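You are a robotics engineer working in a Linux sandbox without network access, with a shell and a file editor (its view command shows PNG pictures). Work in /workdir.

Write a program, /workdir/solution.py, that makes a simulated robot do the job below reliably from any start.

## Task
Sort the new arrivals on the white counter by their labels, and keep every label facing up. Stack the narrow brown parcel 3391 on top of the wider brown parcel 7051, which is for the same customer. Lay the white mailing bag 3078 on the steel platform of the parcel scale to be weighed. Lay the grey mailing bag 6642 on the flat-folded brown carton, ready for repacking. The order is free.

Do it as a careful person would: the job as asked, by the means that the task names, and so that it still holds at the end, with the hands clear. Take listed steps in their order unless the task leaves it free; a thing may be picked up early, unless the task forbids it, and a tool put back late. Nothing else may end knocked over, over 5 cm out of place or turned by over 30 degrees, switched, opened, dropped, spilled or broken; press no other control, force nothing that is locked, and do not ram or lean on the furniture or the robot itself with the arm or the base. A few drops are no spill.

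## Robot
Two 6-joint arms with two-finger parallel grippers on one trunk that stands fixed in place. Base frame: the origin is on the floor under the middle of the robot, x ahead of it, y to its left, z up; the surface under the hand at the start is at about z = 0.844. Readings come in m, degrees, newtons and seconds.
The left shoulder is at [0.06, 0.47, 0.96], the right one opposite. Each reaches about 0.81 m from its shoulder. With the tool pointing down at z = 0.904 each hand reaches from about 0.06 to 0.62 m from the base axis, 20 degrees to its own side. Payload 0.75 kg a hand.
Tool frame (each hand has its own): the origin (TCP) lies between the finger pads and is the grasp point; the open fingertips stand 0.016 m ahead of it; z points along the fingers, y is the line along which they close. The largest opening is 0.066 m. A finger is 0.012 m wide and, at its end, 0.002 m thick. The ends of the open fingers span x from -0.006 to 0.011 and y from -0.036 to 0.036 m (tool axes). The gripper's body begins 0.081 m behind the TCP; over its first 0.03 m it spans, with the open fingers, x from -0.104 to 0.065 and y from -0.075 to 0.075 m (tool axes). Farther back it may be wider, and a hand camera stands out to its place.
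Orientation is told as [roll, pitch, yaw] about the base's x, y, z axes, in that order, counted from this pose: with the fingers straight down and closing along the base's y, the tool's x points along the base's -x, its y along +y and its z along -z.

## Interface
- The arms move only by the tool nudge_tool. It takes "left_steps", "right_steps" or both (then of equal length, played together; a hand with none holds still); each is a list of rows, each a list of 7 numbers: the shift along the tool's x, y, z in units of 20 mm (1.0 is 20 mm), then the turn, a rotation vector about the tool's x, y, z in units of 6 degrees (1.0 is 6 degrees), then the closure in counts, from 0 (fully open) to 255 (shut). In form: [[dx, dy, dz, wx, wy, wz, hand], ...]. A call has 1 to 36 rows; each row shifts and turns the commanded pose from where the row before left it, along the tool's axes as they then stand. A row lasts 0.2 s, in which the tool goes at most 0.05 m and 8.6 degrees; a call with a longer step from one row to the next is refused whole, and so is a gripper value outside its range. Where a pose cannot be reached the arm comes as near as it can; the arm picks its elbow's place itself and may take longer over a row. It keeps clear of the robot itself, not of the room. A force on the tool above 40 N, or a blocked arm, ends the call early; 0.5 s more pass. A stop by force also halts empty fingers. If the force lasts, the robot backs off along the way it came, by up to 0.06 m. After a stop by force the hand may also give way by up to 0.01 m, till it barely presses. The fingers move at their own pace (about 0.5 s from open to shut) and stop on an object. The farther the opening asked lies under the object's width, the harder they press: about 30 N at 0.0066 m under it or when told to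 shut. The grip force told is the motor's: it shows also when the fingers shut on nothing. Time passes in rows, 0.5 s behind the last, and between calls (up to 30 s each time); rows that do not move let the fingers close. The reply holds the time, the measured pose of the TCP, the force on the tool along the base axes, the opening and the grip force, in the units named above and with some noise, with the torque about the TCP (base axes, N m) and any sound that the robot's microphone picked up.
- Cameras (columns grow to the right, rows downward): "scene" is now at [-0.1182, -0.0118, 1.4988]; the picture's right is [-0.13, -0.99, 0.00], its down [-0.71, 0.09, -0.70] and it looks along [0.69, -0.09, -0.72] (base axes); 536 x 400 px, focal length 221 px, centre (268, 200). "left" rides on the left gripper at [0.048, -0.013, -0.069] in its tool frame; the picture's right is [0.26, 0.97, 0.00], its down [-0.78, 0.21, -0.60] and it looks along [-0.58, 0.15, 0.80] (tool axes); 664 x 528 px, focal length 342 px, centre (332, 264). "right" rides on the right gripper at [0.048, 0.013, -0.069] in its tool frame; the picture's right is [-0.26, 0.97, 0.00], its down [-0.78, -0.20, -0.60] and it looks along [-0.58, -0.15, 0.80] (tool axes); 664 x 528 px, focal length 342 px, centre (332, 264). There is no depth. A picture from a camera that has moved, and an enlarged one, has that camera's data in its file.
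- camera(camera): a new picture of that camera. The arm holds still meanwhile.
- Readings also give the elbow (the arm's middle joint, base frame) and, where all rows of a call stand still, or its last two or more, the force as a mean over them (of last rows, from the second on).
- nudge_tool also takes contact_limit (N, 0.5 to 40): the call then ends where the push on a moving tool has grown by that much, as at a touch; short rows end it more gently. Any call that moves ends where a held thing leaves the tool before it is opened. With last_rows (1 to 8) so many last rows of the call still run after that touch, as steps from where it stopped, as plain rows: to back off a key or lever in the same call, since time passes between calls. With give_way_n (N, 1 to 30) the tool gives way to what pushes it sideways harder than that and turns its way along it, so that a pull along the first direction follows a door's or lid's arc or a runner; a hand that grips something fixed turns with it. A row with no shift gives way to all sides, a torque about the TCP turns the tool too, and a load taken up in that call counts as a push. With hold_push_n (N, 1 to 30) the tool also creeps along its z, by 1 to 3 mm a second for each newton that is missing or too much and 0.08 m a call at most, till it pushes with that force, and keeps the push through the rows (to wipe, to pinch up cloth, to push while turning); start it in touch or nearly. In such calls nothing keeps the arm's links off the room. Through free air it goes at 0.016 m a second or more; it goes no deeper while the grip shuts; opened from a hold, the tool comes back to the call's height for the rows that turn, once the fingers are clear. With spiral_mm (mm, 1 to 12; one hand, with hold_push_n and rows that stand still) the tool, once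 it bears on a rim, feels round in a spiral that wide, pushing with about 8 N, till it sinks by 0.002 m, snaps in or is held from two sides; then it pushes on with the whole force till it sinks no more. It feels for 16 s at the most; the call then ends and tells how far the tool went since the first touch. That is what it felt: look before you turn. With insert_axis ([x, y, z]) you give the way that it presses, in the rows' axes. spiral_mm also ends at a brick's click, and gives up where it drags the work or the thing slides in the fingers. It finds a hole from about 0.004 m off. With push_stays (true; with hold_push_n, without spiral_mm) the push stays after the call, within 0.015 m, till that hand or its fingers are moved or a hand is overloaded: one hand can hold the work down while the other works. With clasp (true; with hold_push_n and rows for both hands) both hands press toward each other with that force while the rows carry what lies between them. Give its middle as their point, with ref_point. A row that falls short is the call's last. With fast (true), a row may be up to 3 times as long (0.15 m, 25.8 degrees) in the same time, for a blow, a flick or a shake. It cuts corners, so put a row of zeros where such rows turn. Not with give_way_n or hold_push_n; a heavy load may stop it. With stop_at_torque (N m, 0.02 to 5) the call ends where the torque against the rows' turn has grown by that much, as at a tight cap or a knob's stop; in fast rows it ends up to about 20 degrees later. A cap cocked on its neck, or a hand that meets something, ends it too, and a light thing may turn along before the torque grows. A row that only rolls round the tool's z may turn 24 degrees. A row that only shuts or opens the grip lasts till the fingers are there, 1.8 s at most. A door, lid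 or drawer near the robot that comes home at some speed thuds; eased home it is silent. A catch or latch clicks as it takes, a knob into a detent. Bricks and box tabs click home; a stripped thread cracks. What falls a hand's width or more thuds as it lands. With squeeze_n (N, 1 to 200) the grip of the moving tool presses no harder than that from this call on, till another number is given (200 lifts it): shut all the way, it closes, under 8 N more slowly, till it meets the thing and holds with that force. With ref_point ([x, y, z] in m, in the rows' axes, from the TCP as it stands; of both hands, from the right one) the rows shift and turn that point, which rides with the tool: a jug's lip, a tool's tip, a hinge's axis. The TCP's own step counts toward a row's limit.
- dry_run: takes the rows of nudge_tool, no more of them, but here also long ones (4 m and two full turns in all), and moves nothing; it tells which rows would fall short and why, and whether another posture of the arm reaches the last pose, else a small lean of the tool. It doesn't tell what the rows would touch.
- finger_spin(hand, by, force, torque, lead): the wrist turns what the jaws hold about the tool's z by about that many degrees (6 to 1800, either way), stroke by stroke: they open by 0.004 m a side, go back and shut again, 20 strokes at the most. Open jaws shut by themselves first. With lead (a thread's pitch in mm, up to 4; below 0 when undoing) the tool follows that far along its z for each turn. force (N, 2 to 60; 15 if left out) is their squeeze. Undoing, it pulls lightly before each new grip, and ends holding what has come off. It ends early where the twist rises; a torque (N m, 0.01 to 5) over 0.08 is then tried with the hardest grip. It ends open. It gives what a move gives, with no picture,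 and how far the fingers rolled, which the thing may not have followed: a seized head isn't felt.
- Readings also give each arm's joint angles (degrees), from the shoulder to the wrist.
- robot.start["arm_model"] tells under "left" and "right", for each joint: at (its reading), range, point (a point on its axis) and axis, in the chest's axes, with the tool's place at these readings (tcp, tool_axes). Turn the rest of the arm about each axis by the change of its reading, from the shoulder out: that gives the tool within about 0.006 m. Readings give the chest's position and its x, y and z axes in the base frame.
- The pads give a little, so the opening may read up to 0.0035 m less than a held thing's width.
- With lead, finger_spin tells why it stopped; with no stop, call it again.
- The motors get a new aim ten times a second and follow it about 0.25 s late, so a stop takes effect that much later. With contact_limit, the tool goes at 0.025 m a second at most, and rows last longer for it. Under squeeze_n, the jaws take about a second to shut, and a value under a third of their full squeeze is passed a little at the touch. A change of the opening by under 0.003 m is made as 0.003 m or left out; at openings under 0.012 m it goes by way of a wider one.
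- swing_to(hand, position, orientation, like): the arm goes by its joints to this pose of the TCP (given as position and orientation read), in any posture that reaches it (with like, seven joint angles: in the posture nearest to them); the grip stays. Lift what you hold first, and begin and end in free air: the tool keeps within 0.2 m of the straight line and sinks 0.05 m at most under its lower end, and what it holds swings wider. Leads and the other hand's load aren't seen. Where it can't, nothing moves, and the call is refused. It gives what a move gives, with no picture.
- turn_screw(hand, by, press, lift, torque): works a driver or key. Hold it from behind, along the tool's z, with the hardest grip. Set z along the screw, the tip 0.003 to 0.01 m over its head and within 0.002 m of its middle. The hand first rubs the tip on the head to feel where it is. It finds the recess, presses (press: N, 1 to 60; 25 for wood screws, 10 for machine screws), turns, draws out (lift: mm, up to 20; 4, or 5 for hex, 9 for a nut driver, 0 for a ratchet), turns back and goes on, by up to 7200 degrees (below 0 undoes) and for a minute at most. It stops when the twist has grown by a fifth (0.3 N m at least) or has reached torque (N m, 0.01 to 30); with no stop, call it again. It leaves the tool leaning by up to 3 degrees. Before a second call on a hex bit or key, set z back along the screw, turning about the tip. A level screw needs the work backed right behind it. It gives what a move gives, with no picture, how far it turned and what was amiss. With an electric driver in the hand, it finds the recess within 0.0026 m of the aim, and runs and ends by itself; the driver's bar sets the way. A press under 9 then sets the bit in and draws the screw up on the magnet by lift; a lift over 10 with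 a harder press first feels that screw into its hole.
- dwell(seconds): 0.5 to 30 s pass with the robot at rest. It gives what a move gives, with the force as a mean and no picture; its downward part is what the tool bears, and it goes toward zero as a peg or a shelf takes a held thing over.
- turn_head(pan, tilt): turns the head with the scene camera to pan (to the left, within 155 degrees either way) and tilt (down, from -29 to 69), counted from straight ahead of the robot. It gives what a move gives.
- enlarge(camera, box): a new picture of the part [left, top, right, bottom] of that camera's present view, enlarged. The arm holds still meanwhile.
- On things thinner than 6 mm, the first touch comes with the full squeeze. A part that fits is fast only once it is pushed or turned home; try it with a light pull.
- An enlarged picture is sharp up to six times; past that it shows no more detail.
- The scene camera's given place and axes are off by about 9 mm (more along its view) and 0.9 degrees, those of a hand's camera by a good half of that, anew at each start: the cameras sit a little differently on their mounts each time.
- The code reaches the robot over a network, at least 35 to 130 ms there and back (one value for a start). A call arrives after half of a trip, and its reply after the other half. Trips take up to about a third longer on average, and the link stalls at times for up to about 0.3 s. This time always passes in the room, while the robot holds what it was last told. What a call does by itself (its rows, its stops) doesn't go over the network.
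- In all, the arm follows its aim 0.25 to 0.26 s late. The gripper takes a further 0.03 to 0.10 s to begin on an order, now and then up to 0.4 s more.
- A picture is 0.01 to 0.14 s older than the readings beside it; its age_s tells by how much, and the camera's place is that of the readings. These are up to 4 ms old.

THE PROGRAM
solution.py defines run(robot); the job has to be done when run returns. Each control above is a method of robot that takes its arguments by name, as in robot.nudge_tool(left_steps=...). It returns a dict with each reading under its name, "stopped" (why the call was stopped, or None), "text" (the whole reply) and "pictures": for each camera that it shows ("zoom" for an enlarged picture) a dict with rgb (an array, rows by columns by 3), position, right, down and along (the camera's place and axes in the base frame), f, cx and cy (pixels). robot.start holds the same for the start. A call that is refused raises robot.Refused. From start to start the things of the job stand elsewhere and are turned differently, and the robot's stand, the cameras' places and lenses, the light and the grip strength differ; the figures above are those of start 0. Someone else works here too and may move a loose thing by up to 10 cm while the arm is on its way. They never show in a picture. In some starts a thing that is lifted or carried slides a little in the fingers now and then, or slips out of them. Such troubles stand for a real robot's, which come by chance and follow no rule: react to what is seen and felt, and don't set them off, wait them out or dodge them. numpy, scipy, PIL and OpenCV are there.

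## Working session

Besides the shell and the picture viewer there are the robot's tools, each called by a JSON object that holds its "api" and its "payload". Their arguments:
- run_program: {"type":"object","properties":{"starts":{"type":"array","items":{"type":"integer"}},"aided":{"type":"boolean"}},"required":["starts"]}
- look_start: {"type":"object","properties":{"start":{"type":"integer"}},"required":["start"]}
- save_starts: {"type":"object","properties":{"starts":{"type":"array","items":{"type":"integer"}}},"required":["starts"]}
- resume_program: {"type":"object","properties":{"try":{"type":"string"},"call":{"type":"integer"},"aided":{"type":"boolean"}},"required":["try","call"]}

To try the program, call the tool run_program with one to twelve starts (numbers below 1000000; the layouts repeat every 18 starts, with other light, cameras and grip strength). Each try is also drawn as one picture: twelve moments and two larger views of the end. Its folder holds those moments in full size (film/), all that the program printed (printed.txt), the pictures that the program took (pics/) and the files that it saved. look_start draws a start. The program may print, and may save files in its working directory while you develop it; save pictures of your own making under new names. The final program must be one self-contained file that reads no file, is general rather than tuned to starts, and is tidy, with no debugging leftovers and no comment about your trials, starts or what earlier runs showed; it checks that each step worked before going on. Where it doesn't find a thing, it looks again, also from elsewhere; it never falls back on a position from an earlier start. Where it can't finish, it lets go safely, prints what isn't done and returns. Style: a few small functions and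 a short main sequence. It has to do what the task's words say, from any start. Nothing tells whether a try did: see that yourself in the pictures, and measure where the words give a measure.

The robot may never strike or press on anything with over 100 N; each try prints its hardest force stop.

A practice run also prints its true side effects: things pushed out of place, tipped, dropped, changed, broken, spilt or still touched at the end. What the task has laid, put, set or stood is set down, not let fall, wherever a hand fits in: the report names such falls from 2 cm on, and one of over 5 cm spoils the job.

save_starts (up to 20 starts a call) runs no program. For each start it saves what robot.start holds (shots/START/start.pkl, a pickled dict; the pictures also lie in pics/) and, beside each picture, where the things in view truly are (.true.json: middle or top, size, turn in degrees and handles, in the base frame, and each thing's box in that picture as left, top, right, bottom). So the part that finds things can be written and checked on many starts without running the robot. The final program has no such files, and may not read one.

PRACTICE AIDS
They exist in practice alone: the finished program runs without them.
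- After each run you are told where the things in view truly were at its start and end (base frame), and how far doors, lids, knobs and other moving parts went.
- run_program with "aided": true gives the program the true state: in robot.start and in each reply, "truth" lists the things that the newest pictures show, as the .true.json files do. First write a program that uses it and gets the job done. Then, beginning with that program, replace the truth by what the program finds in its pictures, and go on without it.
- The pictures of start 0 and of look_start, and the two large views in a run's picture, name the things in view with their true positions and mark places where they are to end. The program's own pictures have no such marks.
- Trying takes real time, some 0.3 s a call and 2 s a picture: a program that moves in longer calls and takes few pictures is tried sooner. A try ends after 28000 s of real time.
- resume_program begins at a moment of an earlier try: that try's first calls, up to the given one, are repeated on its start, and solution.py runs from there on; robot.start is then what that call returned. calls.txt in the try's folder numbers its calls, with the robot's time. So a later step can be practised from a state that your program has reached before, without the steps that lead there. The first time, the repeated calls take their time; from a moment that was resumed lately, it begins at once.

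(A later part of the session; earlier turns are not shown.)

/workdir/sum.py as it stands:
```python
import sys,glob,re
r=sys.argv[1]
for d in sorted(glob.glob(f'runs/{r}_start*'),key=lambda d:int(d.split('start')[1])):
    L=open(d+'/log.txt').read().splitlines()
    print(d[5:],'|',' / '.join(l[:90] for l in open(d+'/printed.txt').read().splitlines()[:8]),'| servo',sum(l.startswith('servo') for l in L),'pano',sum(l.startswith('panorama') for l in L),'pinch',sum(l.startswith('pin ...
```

```bash
cd /workdir && cat dev.py
```

```text
"""Sort the parcels and mailing bags on the counter, keeping their labels up."""
from collections import Counter, namedtuple
from contextlib import suppress

import cv2
import numpy as np
from scipy.optimize import differential_evolution
from scipy.spatial.transform import Rotation
def log(*a):  #D
    with open('log.txt', 'a') as f: print(*[np.round(x, 4).tolist() if isinstance(x, (np.ndarray, float)) else x for x in a], file=f)  #D

UP = np.array([0.0, 0.0, 1.0])
COUNTER = 0.844
PLATFORM = COUNTER + 0.044
# From the middle of the scale's platform to the row of its keys and display.
KEYS_AHEAD = 0.145

# Length, width and height; the label's size, place on the top and turn.
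Box = namedtuple("Box", "size label")
NARROW = Box((0.164, 0.0595, 0.074), ((0.0877, 0.0506), (0.0146, 0.0004), -2.9))
WIDE = Box((0.199, 0.139, 0.094), ((0.13, 0.075), (-0.004, 0.021), -1.5))
CARTON = Box((0.36, 0.26, 0.006), None)
STACKED = COUNTER + WIDE.size[2]
# How high a bag's label lies, before and after the bag has been pinched.
FLAT_BAG, CREASED_BAG = 0.026, 0.042
# A pinched bag hangs less far than this under the hand.
CARRY = 0.17

# The middle of a thing's top, and the heading of its long side in degrees.
Place = namedtuple("Place", "point yaw")

SHOULDERS = {"left": np.array([0.06, 0.47, 0.96]), "right": np.array([0.06, -0.47, 0.96])}
FINGERS_DOWN = np.diag([-1.0, 1.0, -1.0])
UPPER_ARM, FOREARM, HAND = 0.306, 0.3, 0.2
# From shoulder to wrist. Past the easy reach the joints' friction begins to read as a large force.
EASY_REACH, FULL_REACH = 0.582, 0.594
# Outline of an open fingertip in tool axes, beginning at its inner corner.
FINGERTIP = np.array([[0.006, 0.033, 0.016], [-0.004, 0.033, 0.016], [0.0, 0.045, 0.0], [0.0108, 0.0385, -0.0027]])
# The narrow parcel is gripped this far under its top and this far short of its middle.
GRIP_DEPTH, GRIP_SHORT = 0.018, 0.022


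class Setback(Exception):
    """A step did not work; the job has to be looked at afresh."""


class ForceStop(Setback):
    """A move was stopped by the force on the tool."""


# ---------------------------------------------------------------- geometry

def turned(roll, pitch, yaw):
    return Rotation.from_euler("xyz", np.stack([roll, pitch, yaw], axis=-1), degrees=True).as_matrix()


def direction(heading):
    return turned(0, 0, heading)[:, 0]


def bearing(vector):
    return np.degrees(np.arctan2(vector[1], vector[0]))


def wrapped(angle, period=360):
    return (angle + period / 2) % period - period / 2


def apart(a, b):
    return np.hypot(*(a - b)[:2])


def lies_on(thing, support, tolerance):
    return bool(thing and support) and apart(thing.point, support.point) < tolerance


def wrist(side, point, axes):
    """The wrist's place, counted from the shoulder."""
    return point - HAND * axes[:, 2] - SHOULDERS[side]


def awkwardness(side, point, axes):
    """A cost for poses that are out of reach, or have the wrist nearly straight or fully bent."""
    arm = wrist(side, point, axes)
    span = min(np.linalg.norm(arm), FULL_REACH)
    droop = np.arccos((FOREARM ** 2 + span ** 2 - UPPER_ARM ** 2) / (2 * FOREARM * span))
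    slope = np.arctan2(arm[2], np.hypot(*arm[:2])) - droop
    bend = np.degrees(np.arccos((direction(bearing(arm)) * np.cos(slope) + UP * np.sin(slope)) @ axes[:, 2]))
    stretch = 100 * (np.linalg.norm(arm) - span) + 40 * max(span - EASY_REACH, 0)
    return stretch + max(25 - bend, bend - 100, 0) / 12


# ---------------------------------------------------------------- seeing

def disc(width):
    return cv2.getStructuringElement(cv2.MORPH_ELLIPSE, (width, width))


class View:
    """A picture with its geometry; shift corrects the camera's given place, and no arm shows where clear is set."""

    def __init__(self, picture, shift=0.0, clear=False):
        self.eye = np.array(picture["position"]) + shift
        self.axes = np.array([picture["right"], picture["down"], picture["along"]])
        self.f, self.centre = picture["f"], np.array([picture["cx"], picture["cy"]])
        self.rgb = cv2.GaussianBlur(picture["rgb"].astype(np.float32), (0, 0), 0.8) + 15
        self.grey = self.rgb.mean(axis=2)
        # Warmth is 0 on white and grey, over 0.2 on card, and unknown on black things such as the arms.
        self.warmth = np.log(self.rgb[..., 0] / self.rgb[..., 2])
        self.warmth -= np.percentile(self.warmth[self.grey >= np.percentile(self.grey, 60)], 35)
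        black = (self.grey < 0.38 * np.percentile(self.grey, 90)) & (self.warmth < 0.2)
        black = cv2.morphologyEx(np.uint8(black & np.logical_not(clear)), cv2.MORPH_OPEN, disc(13))
        self.warmth[cv2.dilate(black, disc(5)) > 0] = np.nan

    def pixel(self, points):
        local = (points - self.eye) @ self.axes.T
        return self.centre + self.f * local[..., :2] / np.maximum(local[..., 2:], 1e-3)

    def ray(self, pixel):
        return np.append((pixel - self.centre) / self.f, 1.0) @ self.axes

    def at_height(self, point, z):
        """What lies at height z on the line of sight through a point."""
        return self.eye + (point - self.eye) * (z - self.eye[2]) / (point[2] - self.eye[2])

    def read(self, layer, points):
        """The layer's values where a table of points shows; NaN out of view."""
        where = self.pixel(points).astype(np.float32)
        return cv2.remap(np.float32(layer), where, None, cv2.INTER_LINEAR, borderValue=np.nan)


def outline(size, middle=(0.0, 0.0), turn=0.0):
    """Points round a level rectangle, and the outward direction at each."""
    points, outward = [], []
    for axis, count in ((0, 4), (1, 8)):
        for sign in (-1, 1):
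            for along in (np.arange(count) + 0.5) / count - 0.5:
                points.append(np.roll([sign / 2, along], axis) * size[:2])
                outward.append(np.roll([sign, 0.0], axis))
    level = turned(0, 0, turn)[:, :2].T
    return np.array(points) @ level + [*middle, 0.0], np.array(outward) @ level


def likeness(view, box, poses, gaps):
    """How well a box shows at each pose (middle of the top, roll, pitch, yaw), 1 at the most.

    It is browner inside its silhouette than outside, and browner round its label than on it.
    """
    axes = turned(*poses[:, 3:].T).transpose(0, 2, 1)
    points, outward = (part @ axes for part in outline(box.size))
    points += poses[:, None, :3]
    side_shows = ((view.eye - points) * outward).sum(axis=2, keepdims=True) > 0
    points -= side_shows * box.size[2] * axes[:, None, 2]
    if box.label:
        rim, away = (part @ axes for part in outline(*box.label))
        points, outward = np.hstack([points, rim + poses[:, None, :3]]), np.hstack([outward, -away])
    steps = [view.read(view.warmth, points - gap * outward) - view.read(view.warmth, points + gap * outward)
             for gap in gaps]
    return np.tanh(np.nan_to_num(steps) / 0.2).mean(axis=(0, 2))


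def fit(view, box, guess, spread, grain, batches=8):
    """The pose within guess +- spread at which a box shows best, and its likeness there."""
    guess, spread = np.array(guess, float), np.array(spread, float)

    def misfit(offsets, gaps=(grain, 3 * grain, 8 * grain)):
        return -likeness(view, box, guess + spread * offsets.T, gaps)

    trials = np.random.default_rng(0).uniform(-1, 1, (batches, 2000, 6))
    rough = np.concatenate([misfit(batch.T, [8 * grain]) for batch in trials])
    best = differential_evolution(misfit, [(-1, 1)] * 6, init=np.vstack(trials)[np.argsort(rough)[:60]], seed=0,
                                  strategy="randtobest1bin", recombination=0.9, maxiter=120, tol=0.001,
                                  vectorized=True, updating="deferred", polish=False)
    return guess + spread * best.x, -best.fun


def search(view, box, top, slack, near=None):
    """The best level pose of a box with its top near a height, anywhere in reach or near a point."""
    middle, spread = ((0.54, 0.0), (0.34, 0.55)) if near is None else (near[:2], (0.13, 0.13))
    random = np.random.default_rng(0)
    poses = [*middle, top, 0, 0, 0] + random.uniform(-1, 1, (30, 2000, 6)) * [*spread, 0, 0, 0, 180]
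    rough = np.concatenate([likeness(view, box, batch, [0.016]) for batch in poses])
    poses = np.vstack(poses)[np.argsort(-rough)[:200]]
    for stride in np.geomspace(1, 0.15, 12):
        trials = poses + stride * random.normal(size=(10, *poses.shape)) * [0.012, 0.012, 0, 0, 0, 9]
        trials[0] = poses
        scores = likeness(view, box, np.vstack(trials), (0.004, 0.012)).reshape(len(trials), -1)
        poses = trials[scores.argmax(axis=0), np.arange(len(poses))]
    best = poses[scores.max(axis=0).argmax()]
    both_ways = [fit(view, box, best + [0, 0, 0, 0, 0, flip], [0.05, 0.04, slack, 0, 0, 10], 0.0015, 4)
                 for flip in (0, 180)]
    return max(both_ways, key=lambda found: found[1])


def find_box(view, box, least, bases=(COUNTER,), near=None):
    """The place of a box that stands on one of the given heights, or None."""
    place = None
    for top in np.add(bases, box.size[2]):
        pose, score = search(view, box, top, 0.006, near)
        log('find_box', box.size[0], top, pose, score)  #D
        if score > least:
            place, least = Place(view.at_height(pose[:3], top), pose[5]), score
    return place


def spots(view, mask, z):
    """The middles, at height z, of the patches in a mask."""
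    _, _, stats, middles = cv2.connectedComponentsWithStats(cv2.morphologyEx(np.uint8(mask), cv2.MORPH_CLOSE, disc(7)))
    return [view.at_height(view.eye + view.ray(m), z) for m in middles[1:][stats[1:, cv2.CC_STAT_AREA] > 120]]


def find_platform(view):
    """The scale's platform, which lies behind its red switch and its blue tare key; else None."""
    red = view.rgb[..., 0] > 1.75 * view.rgb[..., 1]
    blue = np.log(view.rgb[..., 2] / view.rgb[..., 0]) - np.log(np.median(view.rgb[..., 2] / view.rgb[..., 0])) > 0.4
    for switch in spots(view, red, PLATFORM - 0.01):
        for key in spots(view, blue, PLATFORM - 0.01):
            if abs(apart(switch, key) - 0.165) < 0.015:
                yaw = bearing(switch - key)
                log('keys', switch, key)  #D
                return Place((switch + key) / 2 + KEYS_AHEAD * direction(yaw - 90) + 0.01 * UP, yaw)
    return None


def printed_patches(view, plan):
    """Masks over a plan of the counter, one for each patch of print, the largest first."""
    textured = cv2.cornerMinEigenVal(np.log(view.grey), 7) > 0.018 ** 2
    ink = view.grey < 0.78 * cv2.morphologyEx(view.grey, cv2.MORPH_CLOSE, disc(9))
    by_arm = cv2.dilate(np.uint8(np.isnan(view.warmth)), disc(11)) > 0
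    printed = np.uint8(view.read(textured & (cv2.dilate(np.uint8(ink), disc(11)) > 0) & ~by_arm, plan) > 0.5)
    printed = cv2.morphologyEx(cv2.morphologyEx(printed, cv2.MORPH_CLOSE, disc(13)), cv2.MORPH_OPEN, disc(13))
    _, patches, stats, _ = cv2.connectedComponentsWithStats(printed)
    areas = stats[1:, cv2.CC_STAT_AREA]
    return [patches == index + 1 for index in np.argsort(-areas) if areas[index] > 400]


def bag_labels(view):
    """The labels that face up on bags, largest first: the place of each, and how white the film round it is."""
    x, y = np.mgrid[0.15:0.9:0.002, -0.7:0.7:0.002]
    plan = np.dstack([x, y, np.full_like(x, COUNTER + FLAT_BAG)])
    grey, warmth = view.read(view.grey, plan), view.read(view.warmth, plan)
    labels = []
    for label in printed_patches(view, plan):
        ring = cv2.dilate(np.uint8(label), disc(27)) > cv2.dilate(np.uint8(label), disc(11))
        shade = grey / np.nanpercentile(grey[label], 85)
        film = ring & (warmth < 0.17) & (shade > 0.35)
        log('  patch', plan[label].mean(0), label.sum(), film.sum() / ring.sum(), float(np.median(shade[film])) if film.any() else 0, float(np.median(warmth[film]) - np.nanmedian(warmth[label])) if film.any() else 0)  #D
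        if film.sum() < 0.25 * ring.sum():
            continue
        share = film.sum() / np.isfinite(warmth[ring]).sum()
        tint = np.median(warmth[film]) - np.nanmedian(warmth[label])
        middle, (length, width), yaw = cv2.minAreaRect(np.float32(plan[label][:, :2]))
        place = Place(np.append(middle, plan[0, 0, 2]), yaw + 90 * (width > length))
        # Card shows round the label of a bunched bag as round a parcel's; grey film is then told by its blue tint.
        on_bag = share > 0.7 or share > 0.35 and -0.12 < tint < -0.04
        if on_bag and not any(lies_on(place, other, 0.12) for other, _ in labels):
            labels.append((place, np.median(shade[film]) + 2 * tint))
    return labels


def find_bags(view, other_print):
    """The bags by their colour; print at the other points is none of theirs."""
    labels = [(place, whiteness) for place, whiteness in bag_labels(view)
              if all(apart(view.at_height(place.point, point[2]), point) > 0.07 for point in other_print)]
    labels = sorted(labels[:2], key=lambda label: label[1])
    if len(labels) == 2:
        return {"grey": labels[0][0], "white": labels[1][0]}
    return {"white" if whiteness > 0.85 else "grey": place for place, whiteness in labels}


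def find_bag_near(view, bag):
    places = [Place(view.at_height(label.point, bag.point[2]), bag.yaw) for label, _ in bag_labels(view)]
    return next((place for place in places if lies_on(place, bag, 0.14)), None)


def find_things(view, creased):
    """All things of the job; `creased` holds the heading of each bag that has been pinched."""
    narrow = find_box(view, NARROW, 0.5, (COUNTER, STACKED))
    on_top = narrow and narrow.point[2] > STACKED
    wide = find_box(view, WIDE, 0.3, near=narrow.point if on_top else None)
    platform = find_platform(view)
    display = [platform.point + KEYS_AHEAD * direction(platform.yaw + 90)] if platform else []
    bags = find_bags(view, display + [parcel.point for parcel in (narrow, wide) if parcel])
    for colour in bags.keys() & creased.keys():
        low, high = (Place(view.at_height(bags[colour].point, z + CREASED_BAG), creased[colour])
                     for z in (COUNTER, PLATFORM))
        bags[colour] = high if lies_on(high, platform, 0.12) else low
    return {"narrow": narrow, "wide": wide, "white": bags.get("white"), "platform": platform,
            "grey": bags.get("grey"), "carton": find_box(view, CARTON, 0.5)}


def stitch(tiles, f=900.0, size=(1600, 780)):
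    """Join enlarged parts of one camera's view into one sharp picture."""
    cx, cy = size[0] / 2, size[1] / 2
    rgb = np.zeros((size[1], size[0], 3), np.uint8)
    for tile in tiles:
        k = f / tile["f"]
        warp = np.array([[k, 0, cx - k * tile["cx"]], [0, k, cy - k * tile["cy"]]])
        cv2.warpAffine(tile["rgb"], warp, size, dst=rgb, borderMode=cv2.BORDER_TRANSPARENT)
    return dict(tiles[0], rgb=rgb, f=f, cx=cx, cy=cy)


def fingertip_error(view, brightest, point, axes):
    """How far a hand's camera sees the open fingertips from where they are, in the base frame."""
    grey = np.float32(np.clip(brightest, 70, 140))
< truncated lines 307-403 >
...):
        """Glide; where the arm is stopped nearly straight, go on once more with the elbow bent further."""
        axes = self.aim_axes if axes is None else axes
        try:
            self.glide(point, axes, step)
        except ForceStop:
            if np.linalg.norm(wrist(self.side, self.point, self.axes)) < self.reach - 0.02:
                raise
            self.reach -= 0.01
            self.glide(point, axes, step)

    def trim(self, point, axes, tolerance, tries=4):
        """Take out what sag and friction leave between the measured pose and the wanted one."""
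        for _ in range(tries):
            error = self.reachable(point, axes) - self.point
            if np.linalg.norm(error) < tolerance:
                break
            self.move(self.aim + 0.8 * error, axes, 0.015)

    def go(self, point, axes=None, tolerance=0.006):
        self.move(point, axes)
        self.trim(point, self.aim_axes, tolerance)

    def shut(self):
        self.closure, self.taken_at = 255, (self.point, self.aim_axes)
        self.play([np.zeros(6)] * 3, squeeze_n=20)

    def open(self):
        self.closure, self.taken_at = 0, None
        self.play([np.zeros(6)] * 3)

    def touch_down(self, lowest, press):
        """Sink in small steps, down to a height at most; tells whether something held the hand up before.

        That shows in that the hand followed less than half of the last `press` metres.
        """
        heights, span = [self.point[2]], round(press / 0.004)
        while self.point[2] > lowest:
            try:
                self.glide(self.aim - 0.004 * UP, self.aim_axes, 0.01)
            except ForceStop:
                return True
            heights.append(self.point[2])
            lagging = self.point[2] - self.aim[2] > 0.008
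            if lagging and len(heights) > span and heights[-1 - span] - heights[-1] < press / 2:
                return True
        return False

    def let_go(self):
        """Put back whatever the hand still holds, open it and lift it clear."""
        with suppress(Setback):
            if self.taken_at:
                point, axes = self.taken_at
                self.go(np.array([*point[:2], self.point[2]]), axes)
                self.move(point + 0.01 * UP, step=0.01)
                self.touch_down(point[2] - 0.02, 0.008)
        with suppress(Setback):
            self.open()
            self.move(np.array([*self.aim[:2], max(self.aim[2], 1.07)]), step=0.015)

    def park(self):
        self.reach = EASY_REACH
        self.move(np.array([0.27, SHOULDERS[self.side][1], 1.12]), FINGERS_DOWN)

    def look(self):
        """The view of the hand's camera, placed by where the open fingertips show in it."""
        picture = self.robot.camera(camera=self.side)["pictures"][self.side]
        self.brightest = np.maximum(self.brightest, picture["rgb"].max(axis=2))
        error = fingertip_error(View(picture), self.brightest, self.point, self.axes)
        log('look', self.axes.T @ error * 1000)  #D
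        return View(picture, -error, self.brightest > 110)


# ---------------------------------------------------------------- the parcel

def leaning(heading, lean):
    """Tool axes with the fingers closing across a heading and leaning toward it."""
    return turned(0, -lean, heading) @ FINGERS_DOWN


def grip_point(top, heading):
    return top - GRIP_DEPTH * UP - GRIP_SHORT * direction(heading)


def stacking_pose(side, lean, wide):
    """Cost and heading of the best way to hold the narrow parcel over the wide one."""
    ways = []
    for heading in bearing(wide.point - SHOULDERS[side]) + np.arange(-60, 61, 4):
        over = grip_point(wide.point + (NARROW.size[2] + 0.03) * UP, heading)
        askew = abs(wrapped(heading - wide.yaw, 180))
        ways.append((awkwardness(side, over, leaning(heading, lean)) + askew / 120, heading))
    return min(ways)


def plan_stacking(narrow, wide):
    """The arm, heading and lean that suit both the picking and the stacking."""
    plans = []
    for side, shoulder in SHOULDERS.items():
        for lean in range(20, 51, 5):
            stacking = stacking_pose(side, lean, wide)[0]
            for heading in (narrow.yaw, narrow.yaw + 180):
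                twist = abs(wrapped(heading - bearing(narrow.point - shoulder)))
                picking = awkwardness(side, grip_point(narrow.point, heading) + 0.05 * UP, leaning(heading, lean))
                plans.append((stacking + 2 * picking + abs(lean - 30) / 40 + (twist / 100) ** 4, side, heading, lean))
    log('plan', min(plans))  #D
    return min(plans)[1:]


def line_up(arm, narrow, heading, lean):
    """Steer the open fingers astride the parcel by the hand's camera; gives its place by this arm's readings.

    Each correction ends in the same straight descent, so that friction bears the same way as on the way in.
    """
    pose = np.array([*narrow.point, 0, 0, narrow.yaw])
    facing = wrapped(heading - narrow.yaw)
    axes = leaning(heading, lean)
    aim = grip_point(narrow.point, heading) + 0.09 * UP - 0.02 * direction(heading)
    arm.move(aim + 0.08 * UP, axes)
    arm.look()
    for attempt in range(8):
        arm.move(aim + 0.035 * UP, axes)
        arm.move(aim, step=0.012)
        if arm.point[2] - arm.aim[2] > 0.014:
            raise Setback("a finger landed on the narrow parcel")
        spread, grain = ([0.04, 0.04, 0.02, 9, 9, 10], 0.0006) if attempt < 2 else ([0.015] * 3 + [8, 8, 5], 0.0004)
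        pose, score = fit(arm.look(), NARROW, pose * [1, 1, 1, 0, 0, 1], spread, grain)
        if score < 0.3:
            raise Setback("the narrow parcel is not under the hand")
        level = turned(0, 0, pose[5] + facing)
        tips = arm.point + FINGERTIP[0, 2] * arm.axes[:, 2]
        offset = (tips - pose[:3]) @ turned(*pose[3:]) @ turned(0, 0, facing)
        error = [-GRIP_SHORT + FINGERTIP[0, 2] * np.sin(np.radians(lean)), 0, 0.01 if attempt else 0.022] - offset
        log('servo', pose, score, 'error', error * 1000)  #D
        if attempt > 1 and abs(error[0]) < 0.006 and abs(error[1]) < 0.0003 * (attempt + 1) and error[2] > -0.008:
            return Place(tips - level @ offset, pose[5] + facing)
        if attempt < 2:
            axes = turned(*np.clip(pose[3:5], -5, 5), pose[5]) @ leaning(facing, lean)
        aim = arm.aim + level @ error
        arm.stretch_for(aim, axes)
    raise Setback("the fingers would not line up with the narrow parcel")


def pick_parcel(arm, parcel):
    if arm.touch_down(parcel.point[2] - GRIP_DEPTH + 0.002, 0.012):
        raise Setback("a finger landed on the narrow parcel")
    arm.shut()
    if not 0.05 < arm.gap < 0.064:
        raise Setback("the fingers did not shut on the narrow parcel")


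def stack_parcel(arms, head, narrow, wide):
    side, heading, lean = plan_stacking(narrow, wide)
    arm = arms[side]
    parcel = line_up(arm, narrow, heading, lean)
    # The same parcel as the head sees it tells how far the head's camera is off.
    seen = find_box(head.glance(parcel.point), NARROW, 0.45, [narrow.point[2] - NARROW.size[2]], parcel.point)
    log('narrow by hand', parcel.point, 'survey', narrow.point, 'glance', *(seen or [None]))  #D
    if lies_on(narrow, seen, 0.015):
        seen = narrow
    if lies_on(parcel, seen or narrow, 0.04):
        head_error = (parcel.point - (seen or narrow).point) * [1, 1, 0]
        head.shift, wide = head.shift + head_error, Place(wide.point + head_error, wide.yaw)
    pick_parcel(arm, parcel)
    # Where the TCP is and how the tool stands, told from the middle of the parcel's top.
    offset = (arm.point - parcel.point) @ turned(0, 0, parcel.yaw)
    hold = turned(0, 0, -parcel.yaw) @ arm.aim_axes
    height = arm.point[2] + STACKED + NARROW.size[2] - narrow.point[2]
    arm.move(arm.aim + 0.04 * UP, step=0.01)
    arm.go(np.array([*arm.point[:2], height + 0.035]))
    arm.reach = FULL_REACH
    for _ in range(3):
        yaw = turned(0, 0, stacking_pose(side, lean, wide)[1])
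        goal = np.array([*(wide.point + yaw @ offset)[:2], height])
        arm.move(goal + (0.03 + arm.aim[2] - arm.point[2]) * UP, yaw @ hold, 0.02)
        arm.trim(goal + 0.03 * UP, yaw @ hold, 0.005)
        seen = find_box(head.glance(wide.point), WIDE, 0.25, near=wide.point)
        log('wide', wide.point, 'glance', *(seen or [None]))  #D
        if not seen or lies_on(wide, seen, 0.015):
            break
        wide = seen
    if apart(arm.point, goal) > 0.035:
        raise Setback("the wide parcel is out of reach")
    arm.move(goal + 0.014 * UP, step=0.008)
    if not arm.touch_down(height - 0.025, 0.008):
        raise Setback("the narrow parcel met nothing to stand on")
    arm.open()
    arm.move(arm.aim + 0.07 * UP - 0.02 * yaw[:, 0], step=0.012)


# ---------------------------------------------------------------- the bags

def pinching_axes(side, point, along):
    """Tool axes that close across a bag's long side, leaning and turned no more than the reach demands."""
    ways = [(awkwardness(side, point + 0.006 * UP, leaning(along + askew, lean)) + lean / 60 + abs(askew) / 20,
             along + askew, lean) for askew in range(-90, 91, 10) for lean in range(0, 46, 3)]
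    log('pinch', along, min(ways))  #D
    return leaning(*min(ways)[1:])


def bag_directions(side, bag):
    """Along a bag, away from the shoulder; and across it, away from the robot."""
    outward = bearing(bag.point - SHOULDERS[side])
    return direction(outward + wrapped(bag.yaw - outward, 180)), direction(wrapped(bag.yaw + 90, 180))


def pinch_bag(arm, head, bag, short):
    """Pinch up a fold of the bag, `short` of its middle toward its near long edge; gives the bag's place."""
    along, across = bag_directions(arm.side, bag)
    for _ in range(3):
        axes = pinching_axes(arm.side, bag.point - short * across, bearing(along))
        offset = -short * across - FINGERTIP[0, 2] * axes[:, 2] * [1, 1, 0]
        arm.move(bag.point + offset + 0.12 * UP, axes)
        arm.look()
        arm.move(bag.point + offset + 0.05 * UP, step=0.015)
        seen = find_bag_near(head.glance(bag.point), bag)
        log('bag', bag.point, 'glance', *(seen or [None]))  #D
        if not seen or lies_on(bag, seen, 0.035):
            break
        bag = seen
    # The hand's camera sees only part of the label's length, but all of its width.
    seen = find_bag_near(arm.look(), bag)
    log('bag', bag.point, 'hand', *(seen or [None]))  #D
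    if lies_on(bag, seen, 0.06):
        bag = Place(bag.point + (seen.point - bag.point) @ across * across, bag.yaw)
        arm.move(bag.point + offset + 0.085 * UP, step=0.015)
        arm.move(bag.point + offset + 0.05 * UP, step=0.015)
    arm.move(bag.point + offset, step=0.01)
    arm.touch_down(COUNTER - 0.01, 0.012)
    arm.shut()
    return bag


def lay_bag(arm, head, bag, target, find_target):
    """Carry a lifted bag over its place, sweep its hanging side out flat, and let go once it lies."""
    along, across = bag_directions(arm.side, bag)
    pinch, axes = arm.taken_at
    offset = (pinch - bag.point) * [1, 1, 0] + 0.008 * along
    for _ in range(3):
        arm.move(target.point + offset + 0.085 * across + CARRY * UP, step=0.018)
        seen = find_target(head.glance(target.point - [0.04, 0, 0]))
        log('target', target.point, 'glance', *(seen or [None]))  #D
        if not seen or lies_on(target, seen, 0.015):
            break
        target = seen
    for beyond, height, tilt in ((0.075, 0.13, 0), (-0.008, 0.078, 12), (0.018, 0.04, 12)):
        tilted = Rotation.from_rotvec(tilt * np.cross(UP, across), degrees=True).as_matrix() @ axes
        arm.move(target.point + offset + beyond * across + height * UP, tilted, 0.012)
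    arm.open()
    arm.move(arm.aim + 0.12 * UP)


def move_bag(arms, head, colour, bag, support, creased, earlier):
    def find_support(view):
        return find_platform(view) if colour == "white" else find_box(view, CARTON, 0.3, near=support.point)

    arm = arms["left" if bag.point[1] + support.point[1] > 0 else "right"]
    flat = colour not in creased
    bag = pinch_bag(arm, head, bag, 0.044 + 0.004 * earlier if flat else 0.028)
    creased[colour] = bag.yaw
    arm.move(np.array([*arm.aim[:2], support.point[2] + CARRY + 0.01]), step=0.012)
    if arm.gap < 0.003 and lies_on(bag, find_bag_near(head.glance(bag.point), bag), 0.04):
        arm.open()
        if flat:
            del creased[colour]
        raise Setback(f"the fingers missed the {colour} bag")
    lay_bag(arm, head, bag, support, find_support)


# ---------------------------------------------------------------- the job

# Each thing, what it belongs on, and how far from that one's middle it may lie.
JOBS = {"narrow": ("wide", 0.035), "white": ("platform", 0.06), "grey": ("carton", 0.08)}
WORDS = {"narrow": "parcel 3391 is not stacked on parcel 7051", "white": "bag 3078 is not on the scale",
         "grey": "bag 6642 is not on the folded carton"}


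def views(arms, head):
    """Views of the counter: ahead, with the head turned, and from each hand."""
    for pan, tilt in ((0, 47), (20, 44), (-20, 44)):
        head.turn(pan, tilt)
        yield head.panorama()
    for arm in arms.values():
        arm.move(np.array([0.36, 0.45 * SHOULDERS[arm.side][1], 1.2]), FINGERS_DOWN)
        view = arm.look()
        arm.park()
        yield view


def survey(arms, head, creased):
    """Where the things are, with the arms out of the way; None for those that show in no view."""
    for arm in arms.values():
        arm.park()
    things = {}
    for view in views(arms, head):
        things = {name: things.get(name) or place for name, place in find_things(view, creased).items()}
        if all(things.values()):
            break
    for k, v in things.items(): log('THING', k, *(v or [None]))  #D
    return things


def run(robot):
    arms = {side: Arm(robot, side) for side in SHOULDERS}
    head, attempts, creased, undone = Head(robot), Counter(), {}, list(JOBS)
    for _ in range(22):
        try:
            things = survey(arms, head, creased)
            undone = [name for name, (support, slack) in JOBS.items()
                      if not lies_on(things[name], things[support], slack)]
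            doable = [name for name in undone if things[name] and things[JOBS[name][0]] and attempts[name] < 7]
            if not doable:
                break
            name = doable[0]
            thing, support = things[name], things[JOBS[name][0]]
            attempts[name] += 1
            if name == "narrow":
                stack_parcel(arms, head, thing, support)
            else:
                move_bag(arms, head, name, thing, support, creased, attempts[name] - 1)
        except (Setback, robot.Refused) as why:
            print(f"Looking again: {why}")
            log('SETBACK', why)  #D
            for arm in arms.values():
                arm.let_go()
    print("Not done: " + "; ".join(WORDS[name] for name in undone) if undone else "All sorted.")
```

```bash
cd /workdir && python3 wz.py 036; python3 sum.py 036; ls v; ls runs | tail -15; cat wz.py fin.py
```

```text
036_start111 | All sorted. | servo 4 pano 4 pinch 2 maxF 31
036_start113 | All sorted. | servo 4 pano 4 pinch 2 maxF 35
036_start116 | Looking again: a finger landed on the narrow parcel / Looking again: a finger landed on the narrow parcel / All sorted. | servo 11 pano 6 pinch 2 maxF 34
036_start117 | All sorted. | servo 3 pano 4 pinch 2 maxF 33
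036_start118 | All sorted. | servo 4 pano 4 pinch 2 maxF 36
036_start119 | All sorted. | servo 5 pano 4 pinch 2 maxF 37
036_start120 | Looking again: the narrow parcel is not under the hand / All sorted. | servo 6 pano 5 pinch 2 maxF 33
036_start121 | All sorted. | servo 5 pano 4 pinch 2 maxF 35
036_start122 | Looking again: the narrow parcel is not under the hand / All sorted. | servo 4 pano 5 pinch 2 maxF 37
036_start123 | All sorted. | servo 5 pano 4 pinch 2 maxF 35
036_start124 | All sorted. | servo 6 pano 4 pinch 2 maxF 36
036_start125 | Looking again: stopped in row 15 (right hand): the held thing left the tool; the commanded / All sorted. | servo 5 pano 5 pinch 3 maxF 36
a.png
b.png
b0_left.png
b0_right.png
b0_s.png
b1_left.png
b1_right.png
b1_s.png
b2_left.png
b2_right.png
b2_s.png
b3_left.png
b3_right.png
b3_s.png
b4_left.png
b4_right.png
b4_s.png
b5_left.png
b5_right.png
b5_s.png
b6_left.png
b6_right.png
b6_s.png
b7_left.png
b7_right.png
b7_s.png
b8_left.png
b8_right.png
b8_s.png
bags.png
fin.png
h0_0.png
h0_1.png
h0_2.png
h1_0.png
h1_1.png
h1_2.png
h2_0.png
h2_1.png
h2_2.png
h3_0.png
h3_1.png
h3_2.png
h4_0.png
h4_1.png
h4_2.png
h5_0.png
h5_1.png
h5_2.png
h6_0.png
h6_1.png
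h6_2.png
h7_0.png
h7_1.png
h7_2.png
h8_0.png
h8_1.png
h8_2.png
hv.png
m.png
m0.png
m1.png
m2.png
s0.png
s1.png
s2.png
s3.png
s4.png
s5.png
s6.png
s7.png
s8.png
st.png
wz.png
035_start114
035_start115
035_start116
036_start111
036_start113
036_start116
036_start117
036_start118
036_start119
036_start120
036_start121
036_start122
036_start123
036_start124
036_start125
"""python3 wz.py RUN...: final look of both bags, cropped from the last panorama"""
import sys,glob,numpy as np,cv2,re
import dev,fin
ims=[]
for run in sys.argv[1:]:
  for d in sorted(glob.glob(f'runs/{run}_start*'),key=lambda d:int(d.split('start')[1])):
    P=fin.panos(d)
    p=dev.stitch(P[-1]); v=dev.View(p)
    L=open(d+'/log.txt').read()
    row=[]
    for k in ('platform','carton'):
        m=re.findall(r'THING %s \[(.*?)\]'%k,L)[-1]
        u=v.pixel(np.array(eval(m))).astype(int)
        im=cv2.getRectSubPix(p['rgb'],(380,300),(float(u[0]),float(u[1]-30)))
        row.append(cv2.resize(im,None,fx=0.66,fy=0.66,interpolation=cv2.INTER_AREA))
    im=np.hstack(row); cv2.putText(im,d[5:],(5,16),0,0.55,(0,0,255),2); ims.append(im)
while len(ims)%3: ims.append(ims[0]*0)
cv2.imwrite('v/wz.png',np.vstack([np.hstack(ims[i:i+3]) for i in range(0,len(ims),3)]))
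"""python3 fin.py RUN [out]: last straight-ahead panorama of each start, cropped"""
import sys,glob,json,numpy as np,cv2
import dev
def load(f):
    j=json.load(open(f[:-4]+'.json')); j['rgb']=cv2.imread(f); return j
def panos(d):
    fs=sorted(glob.glob(d+'/pics/*.png'),key=lambda f:int(f.split('/')[-1].split('_')[0])); out=[]
    for i,f in enumerate(fs):
        if f.endswith('scene.png') and i+6<len(fs)+0 and all(g.endswith('zoom.png') for g in fs[i+1:i+7]):
            T=[load(g) for g in fs[i+1:i+7]]
            if abs(T[0]['along'][1])<0.1: out.append(T)
    return out
if __name__=='__main__':
    ims=[]
    for d in sorted(glob.glob(f'runs/{sys.argv[1]}_start*'),key=lambda d:int(d.split('start')[1])):
        if len(sys.argv)>2 and d.split('start')[1] not in sys.argv[2:]: continue
        p=dev.stitch(panos(d)[-1]); im=p['rgb'][100:700,100:1500]
        im=cv2.resize(im,None,fx=0.68,fy=0.68,interpolation=cv2.INTER_AREA)
        cv2.putText(im,d[5:],(5,20),0,0.7,(0,0,255),2); ims.append(im)
    if len(ims)%2: ims.append(ims[0]*0)
    cv2.imwrite('v/fin.png',np.vstack([np.hstack(ims[i:i+2]) for i in range(0,len(ims),2)]))
```

View /workdir/v/wz.png

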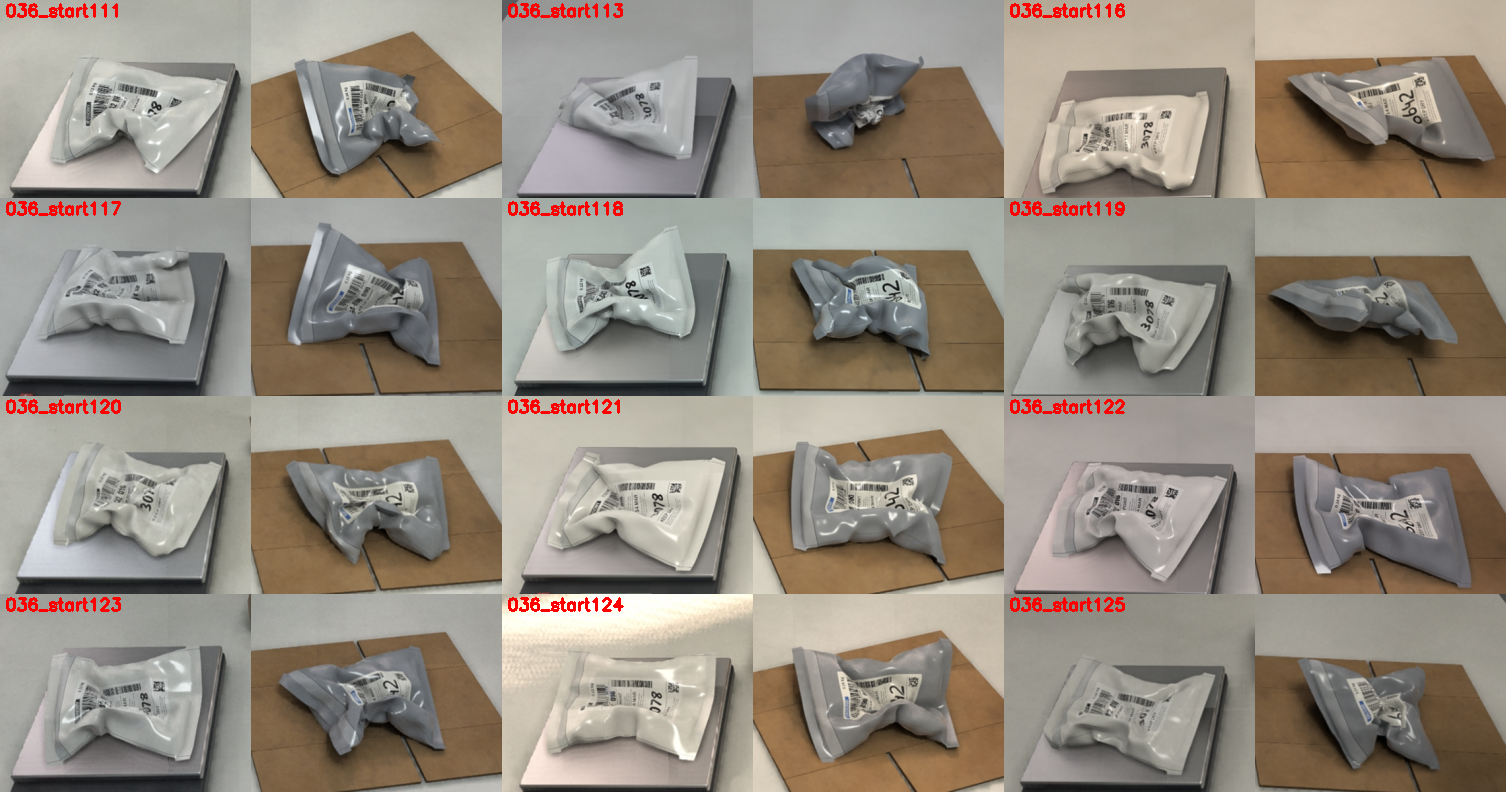

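```bash
cd /workdir && sed -n 303,408p dev.py
```

```text
def fingertip_error(view, brightest, point, axes):
    """How far a hand's camera sees the open fingertips from where they are, in the base frame."""
    grey = np.float32(np.clip(brightest, 70, 140))
    rays = []
    for sign in (-1, 1):
        corners = view.pixel(point + (FINGERTIP * [1, sign, 1]) @ axes.T)
        wedge = np.full((41, 41), 255, np.uint8)
        cv2.fillConvexPoly(wedge, cv2.convexHull(np.int32(16 * (corners - corners[0] + 20))), 0, cv2.LINE_AA, 4)
        left, top = np.int32(corners[0]) - 90
        match = cv2.matchTemplate(grey[top:top + 180, left:left + 180], np.float32(wedge), cv2.TM_CCOEFF)
        rays.append(view.ray(np.add(cv2.minMaxLoc(match)[3], (left + 20, top + 20))))
    depths = np.linalg.lstsq(np.column_stack([-rays[0], rays[1]]), 2 * FINGERTIP[0, 1] * axes[:, 1], rcond=None)[0]
    return view.eye + depths @ rays / 2 - point - axes @ (FINGERTIP[0] * [1, 0, 1])


class Head:
    """The scene camera."""

    def __init__(self, robot):
        self.robot, self.shift, self.plain = robot, np.zeros(3), None

    def turn(self, pan, tilt):
        self.robot.turn_head(pan=pan, tilt=tilt)
        self.plain = View(self.robot.camera(camera="scene")["pictures"]["scene"])

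    def tile(self, pixel):
        half = self.plain.f * np.array([0.28, 0.209])
        pixel = np.clip(pixel, half, 2 * self.plain.centre - half)
        box = [int(edge) for edge in (*(pixel - half), *(pixel + half))]
        return self.robot.enlarge(camera="scene", box=box)["pictures"]["zoom"]

    def glance(self, point):
        log('glance', self.shift)  #D
        return View(self.tile(self.plain.pixel(point - self.shift)), self.shift)

    def panorama(self):
        """A sharp view of the counter, with the camera's distance corrected by the carton's known size."""
        picture = stitch([self.tile(self.plain.centre + self.plain.f * np.array([u, v]))
                          for v in (-0.2, 0.2) for u in (-0.53, 0, 0.53)])
        top = COUNTER + CARTON.size[2]
        pose, score = search(View(picture, self.shift), CARTON, top, 0.04)
        if score > 0.6:
            self.shift = self.shift + self.plain.axes[2] * (top - pose[2]) / self.plain.axes[2, 2]
        log('panorama', pose, score, self.shift)  #D
        return View(picture, self.shift)


# ---------------------------------------------------------------- moving

class Arm:
    """One arm: aim and aim_axes are its commanded pose, point and axes the measured one."""

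    def __init__(self, robot, side):
        self.robot, self.side, self.reach = robot, side, EASY_REACH
        self.closure, self.taken_at = 0, None
        self.note(robot.start)
        self.aim, self.aim_axes = self.point, self.axes
        self.brightest = robot.start["pictures"][side]["rgb"].max(axis=2)

    def note(self, reply):
        self.point = np.array(reply[f"{self.side}_position"])
        self.axes = turned(*reply[f"{self.side}_orientation"]) @ FINGERS_DOWN
        self.gap = reply[f"{self.side}_finger_gap"]

    def play(self, rows, **options):
        for first in range(0, len(rows), 36):
            steps = [[*map(float, row), self.closure] for row in rows[first:first + 36]]
            reply = self.robot.nudge_tool(**{f"{self.side}_steps": steps}, **options)
            self.note(reply)
            log(' ', self.side[0], reply['time_s'], 'aim', self.aim, 'err', np.round((self.point - self.aim) * 1000, 1), np.round(Rotation.from_matrix(self.axes @ self.aim_axes.T).as_rotvec(degrees=True), 1), 'F', reply[self.side + '_force'], 'gap', self.gap, reply[self.side + '_gripper_force'], 'q', [round(q) for q in reply[self.side + '_joint angles']], reply['stopped'] or '', [(k, v) for k, v in reply.items() if 'reach' in k or 'sound' in k or 'micro' in k or 'hear' in k] or '')  #D
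            if reply["stopped"] or any("out of reach" in key for key in reply):
                self.aim, self.aim_axes = self.point, self.axes
            if reply["stopped"]:
                if "left the tool" in reply["stopped"]:
                    self.taken_at = None
                raise (ForceStop if "force" in reply["stopped"] else Setback)(reply["stopped"])

    def reachable(self, point, axes):
        """The point, drawn level toward the shoulder as far as the arm's reach demands."""
        arm = wrist(self.side, point, axes)
        excess = np.hypot(*arm[:2]) - np.sqrt(self.reach ** 2 - arm[2] ** 2)
        return point - max(excess, 0.0) * direction(bearing(arm))

    def stretch_for(self, point, axes):
        """Go past the easy reach, as far as this pose needs it."""
        self.reach = np.clip(np.linalg.norm(wrist(self.side, point, axes)), EASY_REACH, FULL_REACH)

    def glide(self, point, axes, step):
        """Command a straight move, bent where it would leave the arm's reach."""
        turn = Rotation.from_matrix(self.aim_axes.T @ axes).as_rotvec()
        count = 1 + int(max(np.linalg.norm(point - self.aim) / step, np.degrees(np.linalg.norm(turn)) / 5.5))
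        rows = []
        for goal in np.linspace(self.aim, point, count + 1)[1:]:
            ahead = self.aim_axes @ Rotation.from_rotvec(turn / count).as_matrix()
            goal = self.reachable(goal, ahead)
            rows.append([*((goal - self.aim) @ self.aim_axes / 0.02), *(np.degrees(turn) / count / 6)])
            self.aim, self.aim_axes = goal, ahead
        self.play(rows)

    def move(self, point, axes=None, step=0.028):
        """Glide; where the arm is stopped nearly straight, go on once more with the elbow bent further."""
        axes = self.aim_axes if axes is None else axes
        try:
            self.glide(point, axes, step)
        except ForceStop:
            if np.linalg.norm(wrist(self.side, self.point, self.axes)) < self.reach - 0.02:
```

```bash
cd /workdir && cat holds.sh; grep -n "pinch\|^bag\|THING grey\|target" runs/036_start113/log.txt | cut -c1-200; ls runs/036_start113 runs/036_start113/pics | tail -40
```

```text
for f in runs/$1_*/log.txt; do echo -n "${f:5:12}: "; grep -o 'gap [0-9.]* [0-9.]*' $f | awk '{s=($2<0.03)?1:0; if(s&&!p){printf " | "; n=0} if(s&&(n<4)){printf "%s/%d ",$2*1000,$3} n++; p=s}'; echo; done
17:THING grey [0.6728, -0.1774, 0.87] 92.2026
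88:THING grey [0.6967, -0.1803, 0.87] 92.2026
90:pinch -90.0 (np.float64(0.5058662470816573), np.float64(-89.99999999999999), 27)
98:bag [0.679, 0.35, 0.87] glance [0.68, 0.342, 0.87] 90.0
102:bag [0.679, 0.35, 0.87] hand [0.67, 0.35, 0.87] 90.0
116:target [0.4582, 0.3879, 0.888] glance [0.4582, 0.388, 0.888] 89.5894
138:THING grey [0.6967, -0.1803, 0.87] 92.2026
140:pinch 92.2026 (np.float64(1.7), np.float64(72.20256972312929), 42)
146:bag [0.6967, -0.1803, 0.87] glance [0.695, -0.165, 0.87] 92.2026
150:bag [0.6967, -0.1803, 0.87] hand [0.7, -0.17, 0.87] 92.2026
162:target [0.4703, -0.227, 0.85] glance [0.4702, -0.2271, 0.85] -85.8777
184:THING grey [0.4769, -0.2257, 0.886] 92.2026
080_left.json
080_left.png
095_zoom.json
095_zoom.png
106_scene.json
106_scene.png
107_zoom.json
107_zoom.png
108_zoom.json
108_zoom.png
109_zoom.json
109_zoom.png
110_zoom.json
110_zoom.png
111_zoom.json
111_zoom.png
112_zoom.json
112_zoom.png
115_right.json
115_right.png
117_zoom.json
117_zoom.png
118_right.json
118_right.png
130_zoom.json
130_zoom.png
141_scene.json
141_scene.png
142_zoom.json
142_zoom.png
143_zoom.json
143_zoom.png
144_zoom.json
144_zoom.png
145_zoom.json
145_zoom.png
146_zoom.json
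146_zoom.png
147_zoom.json
147_zoom.png
```

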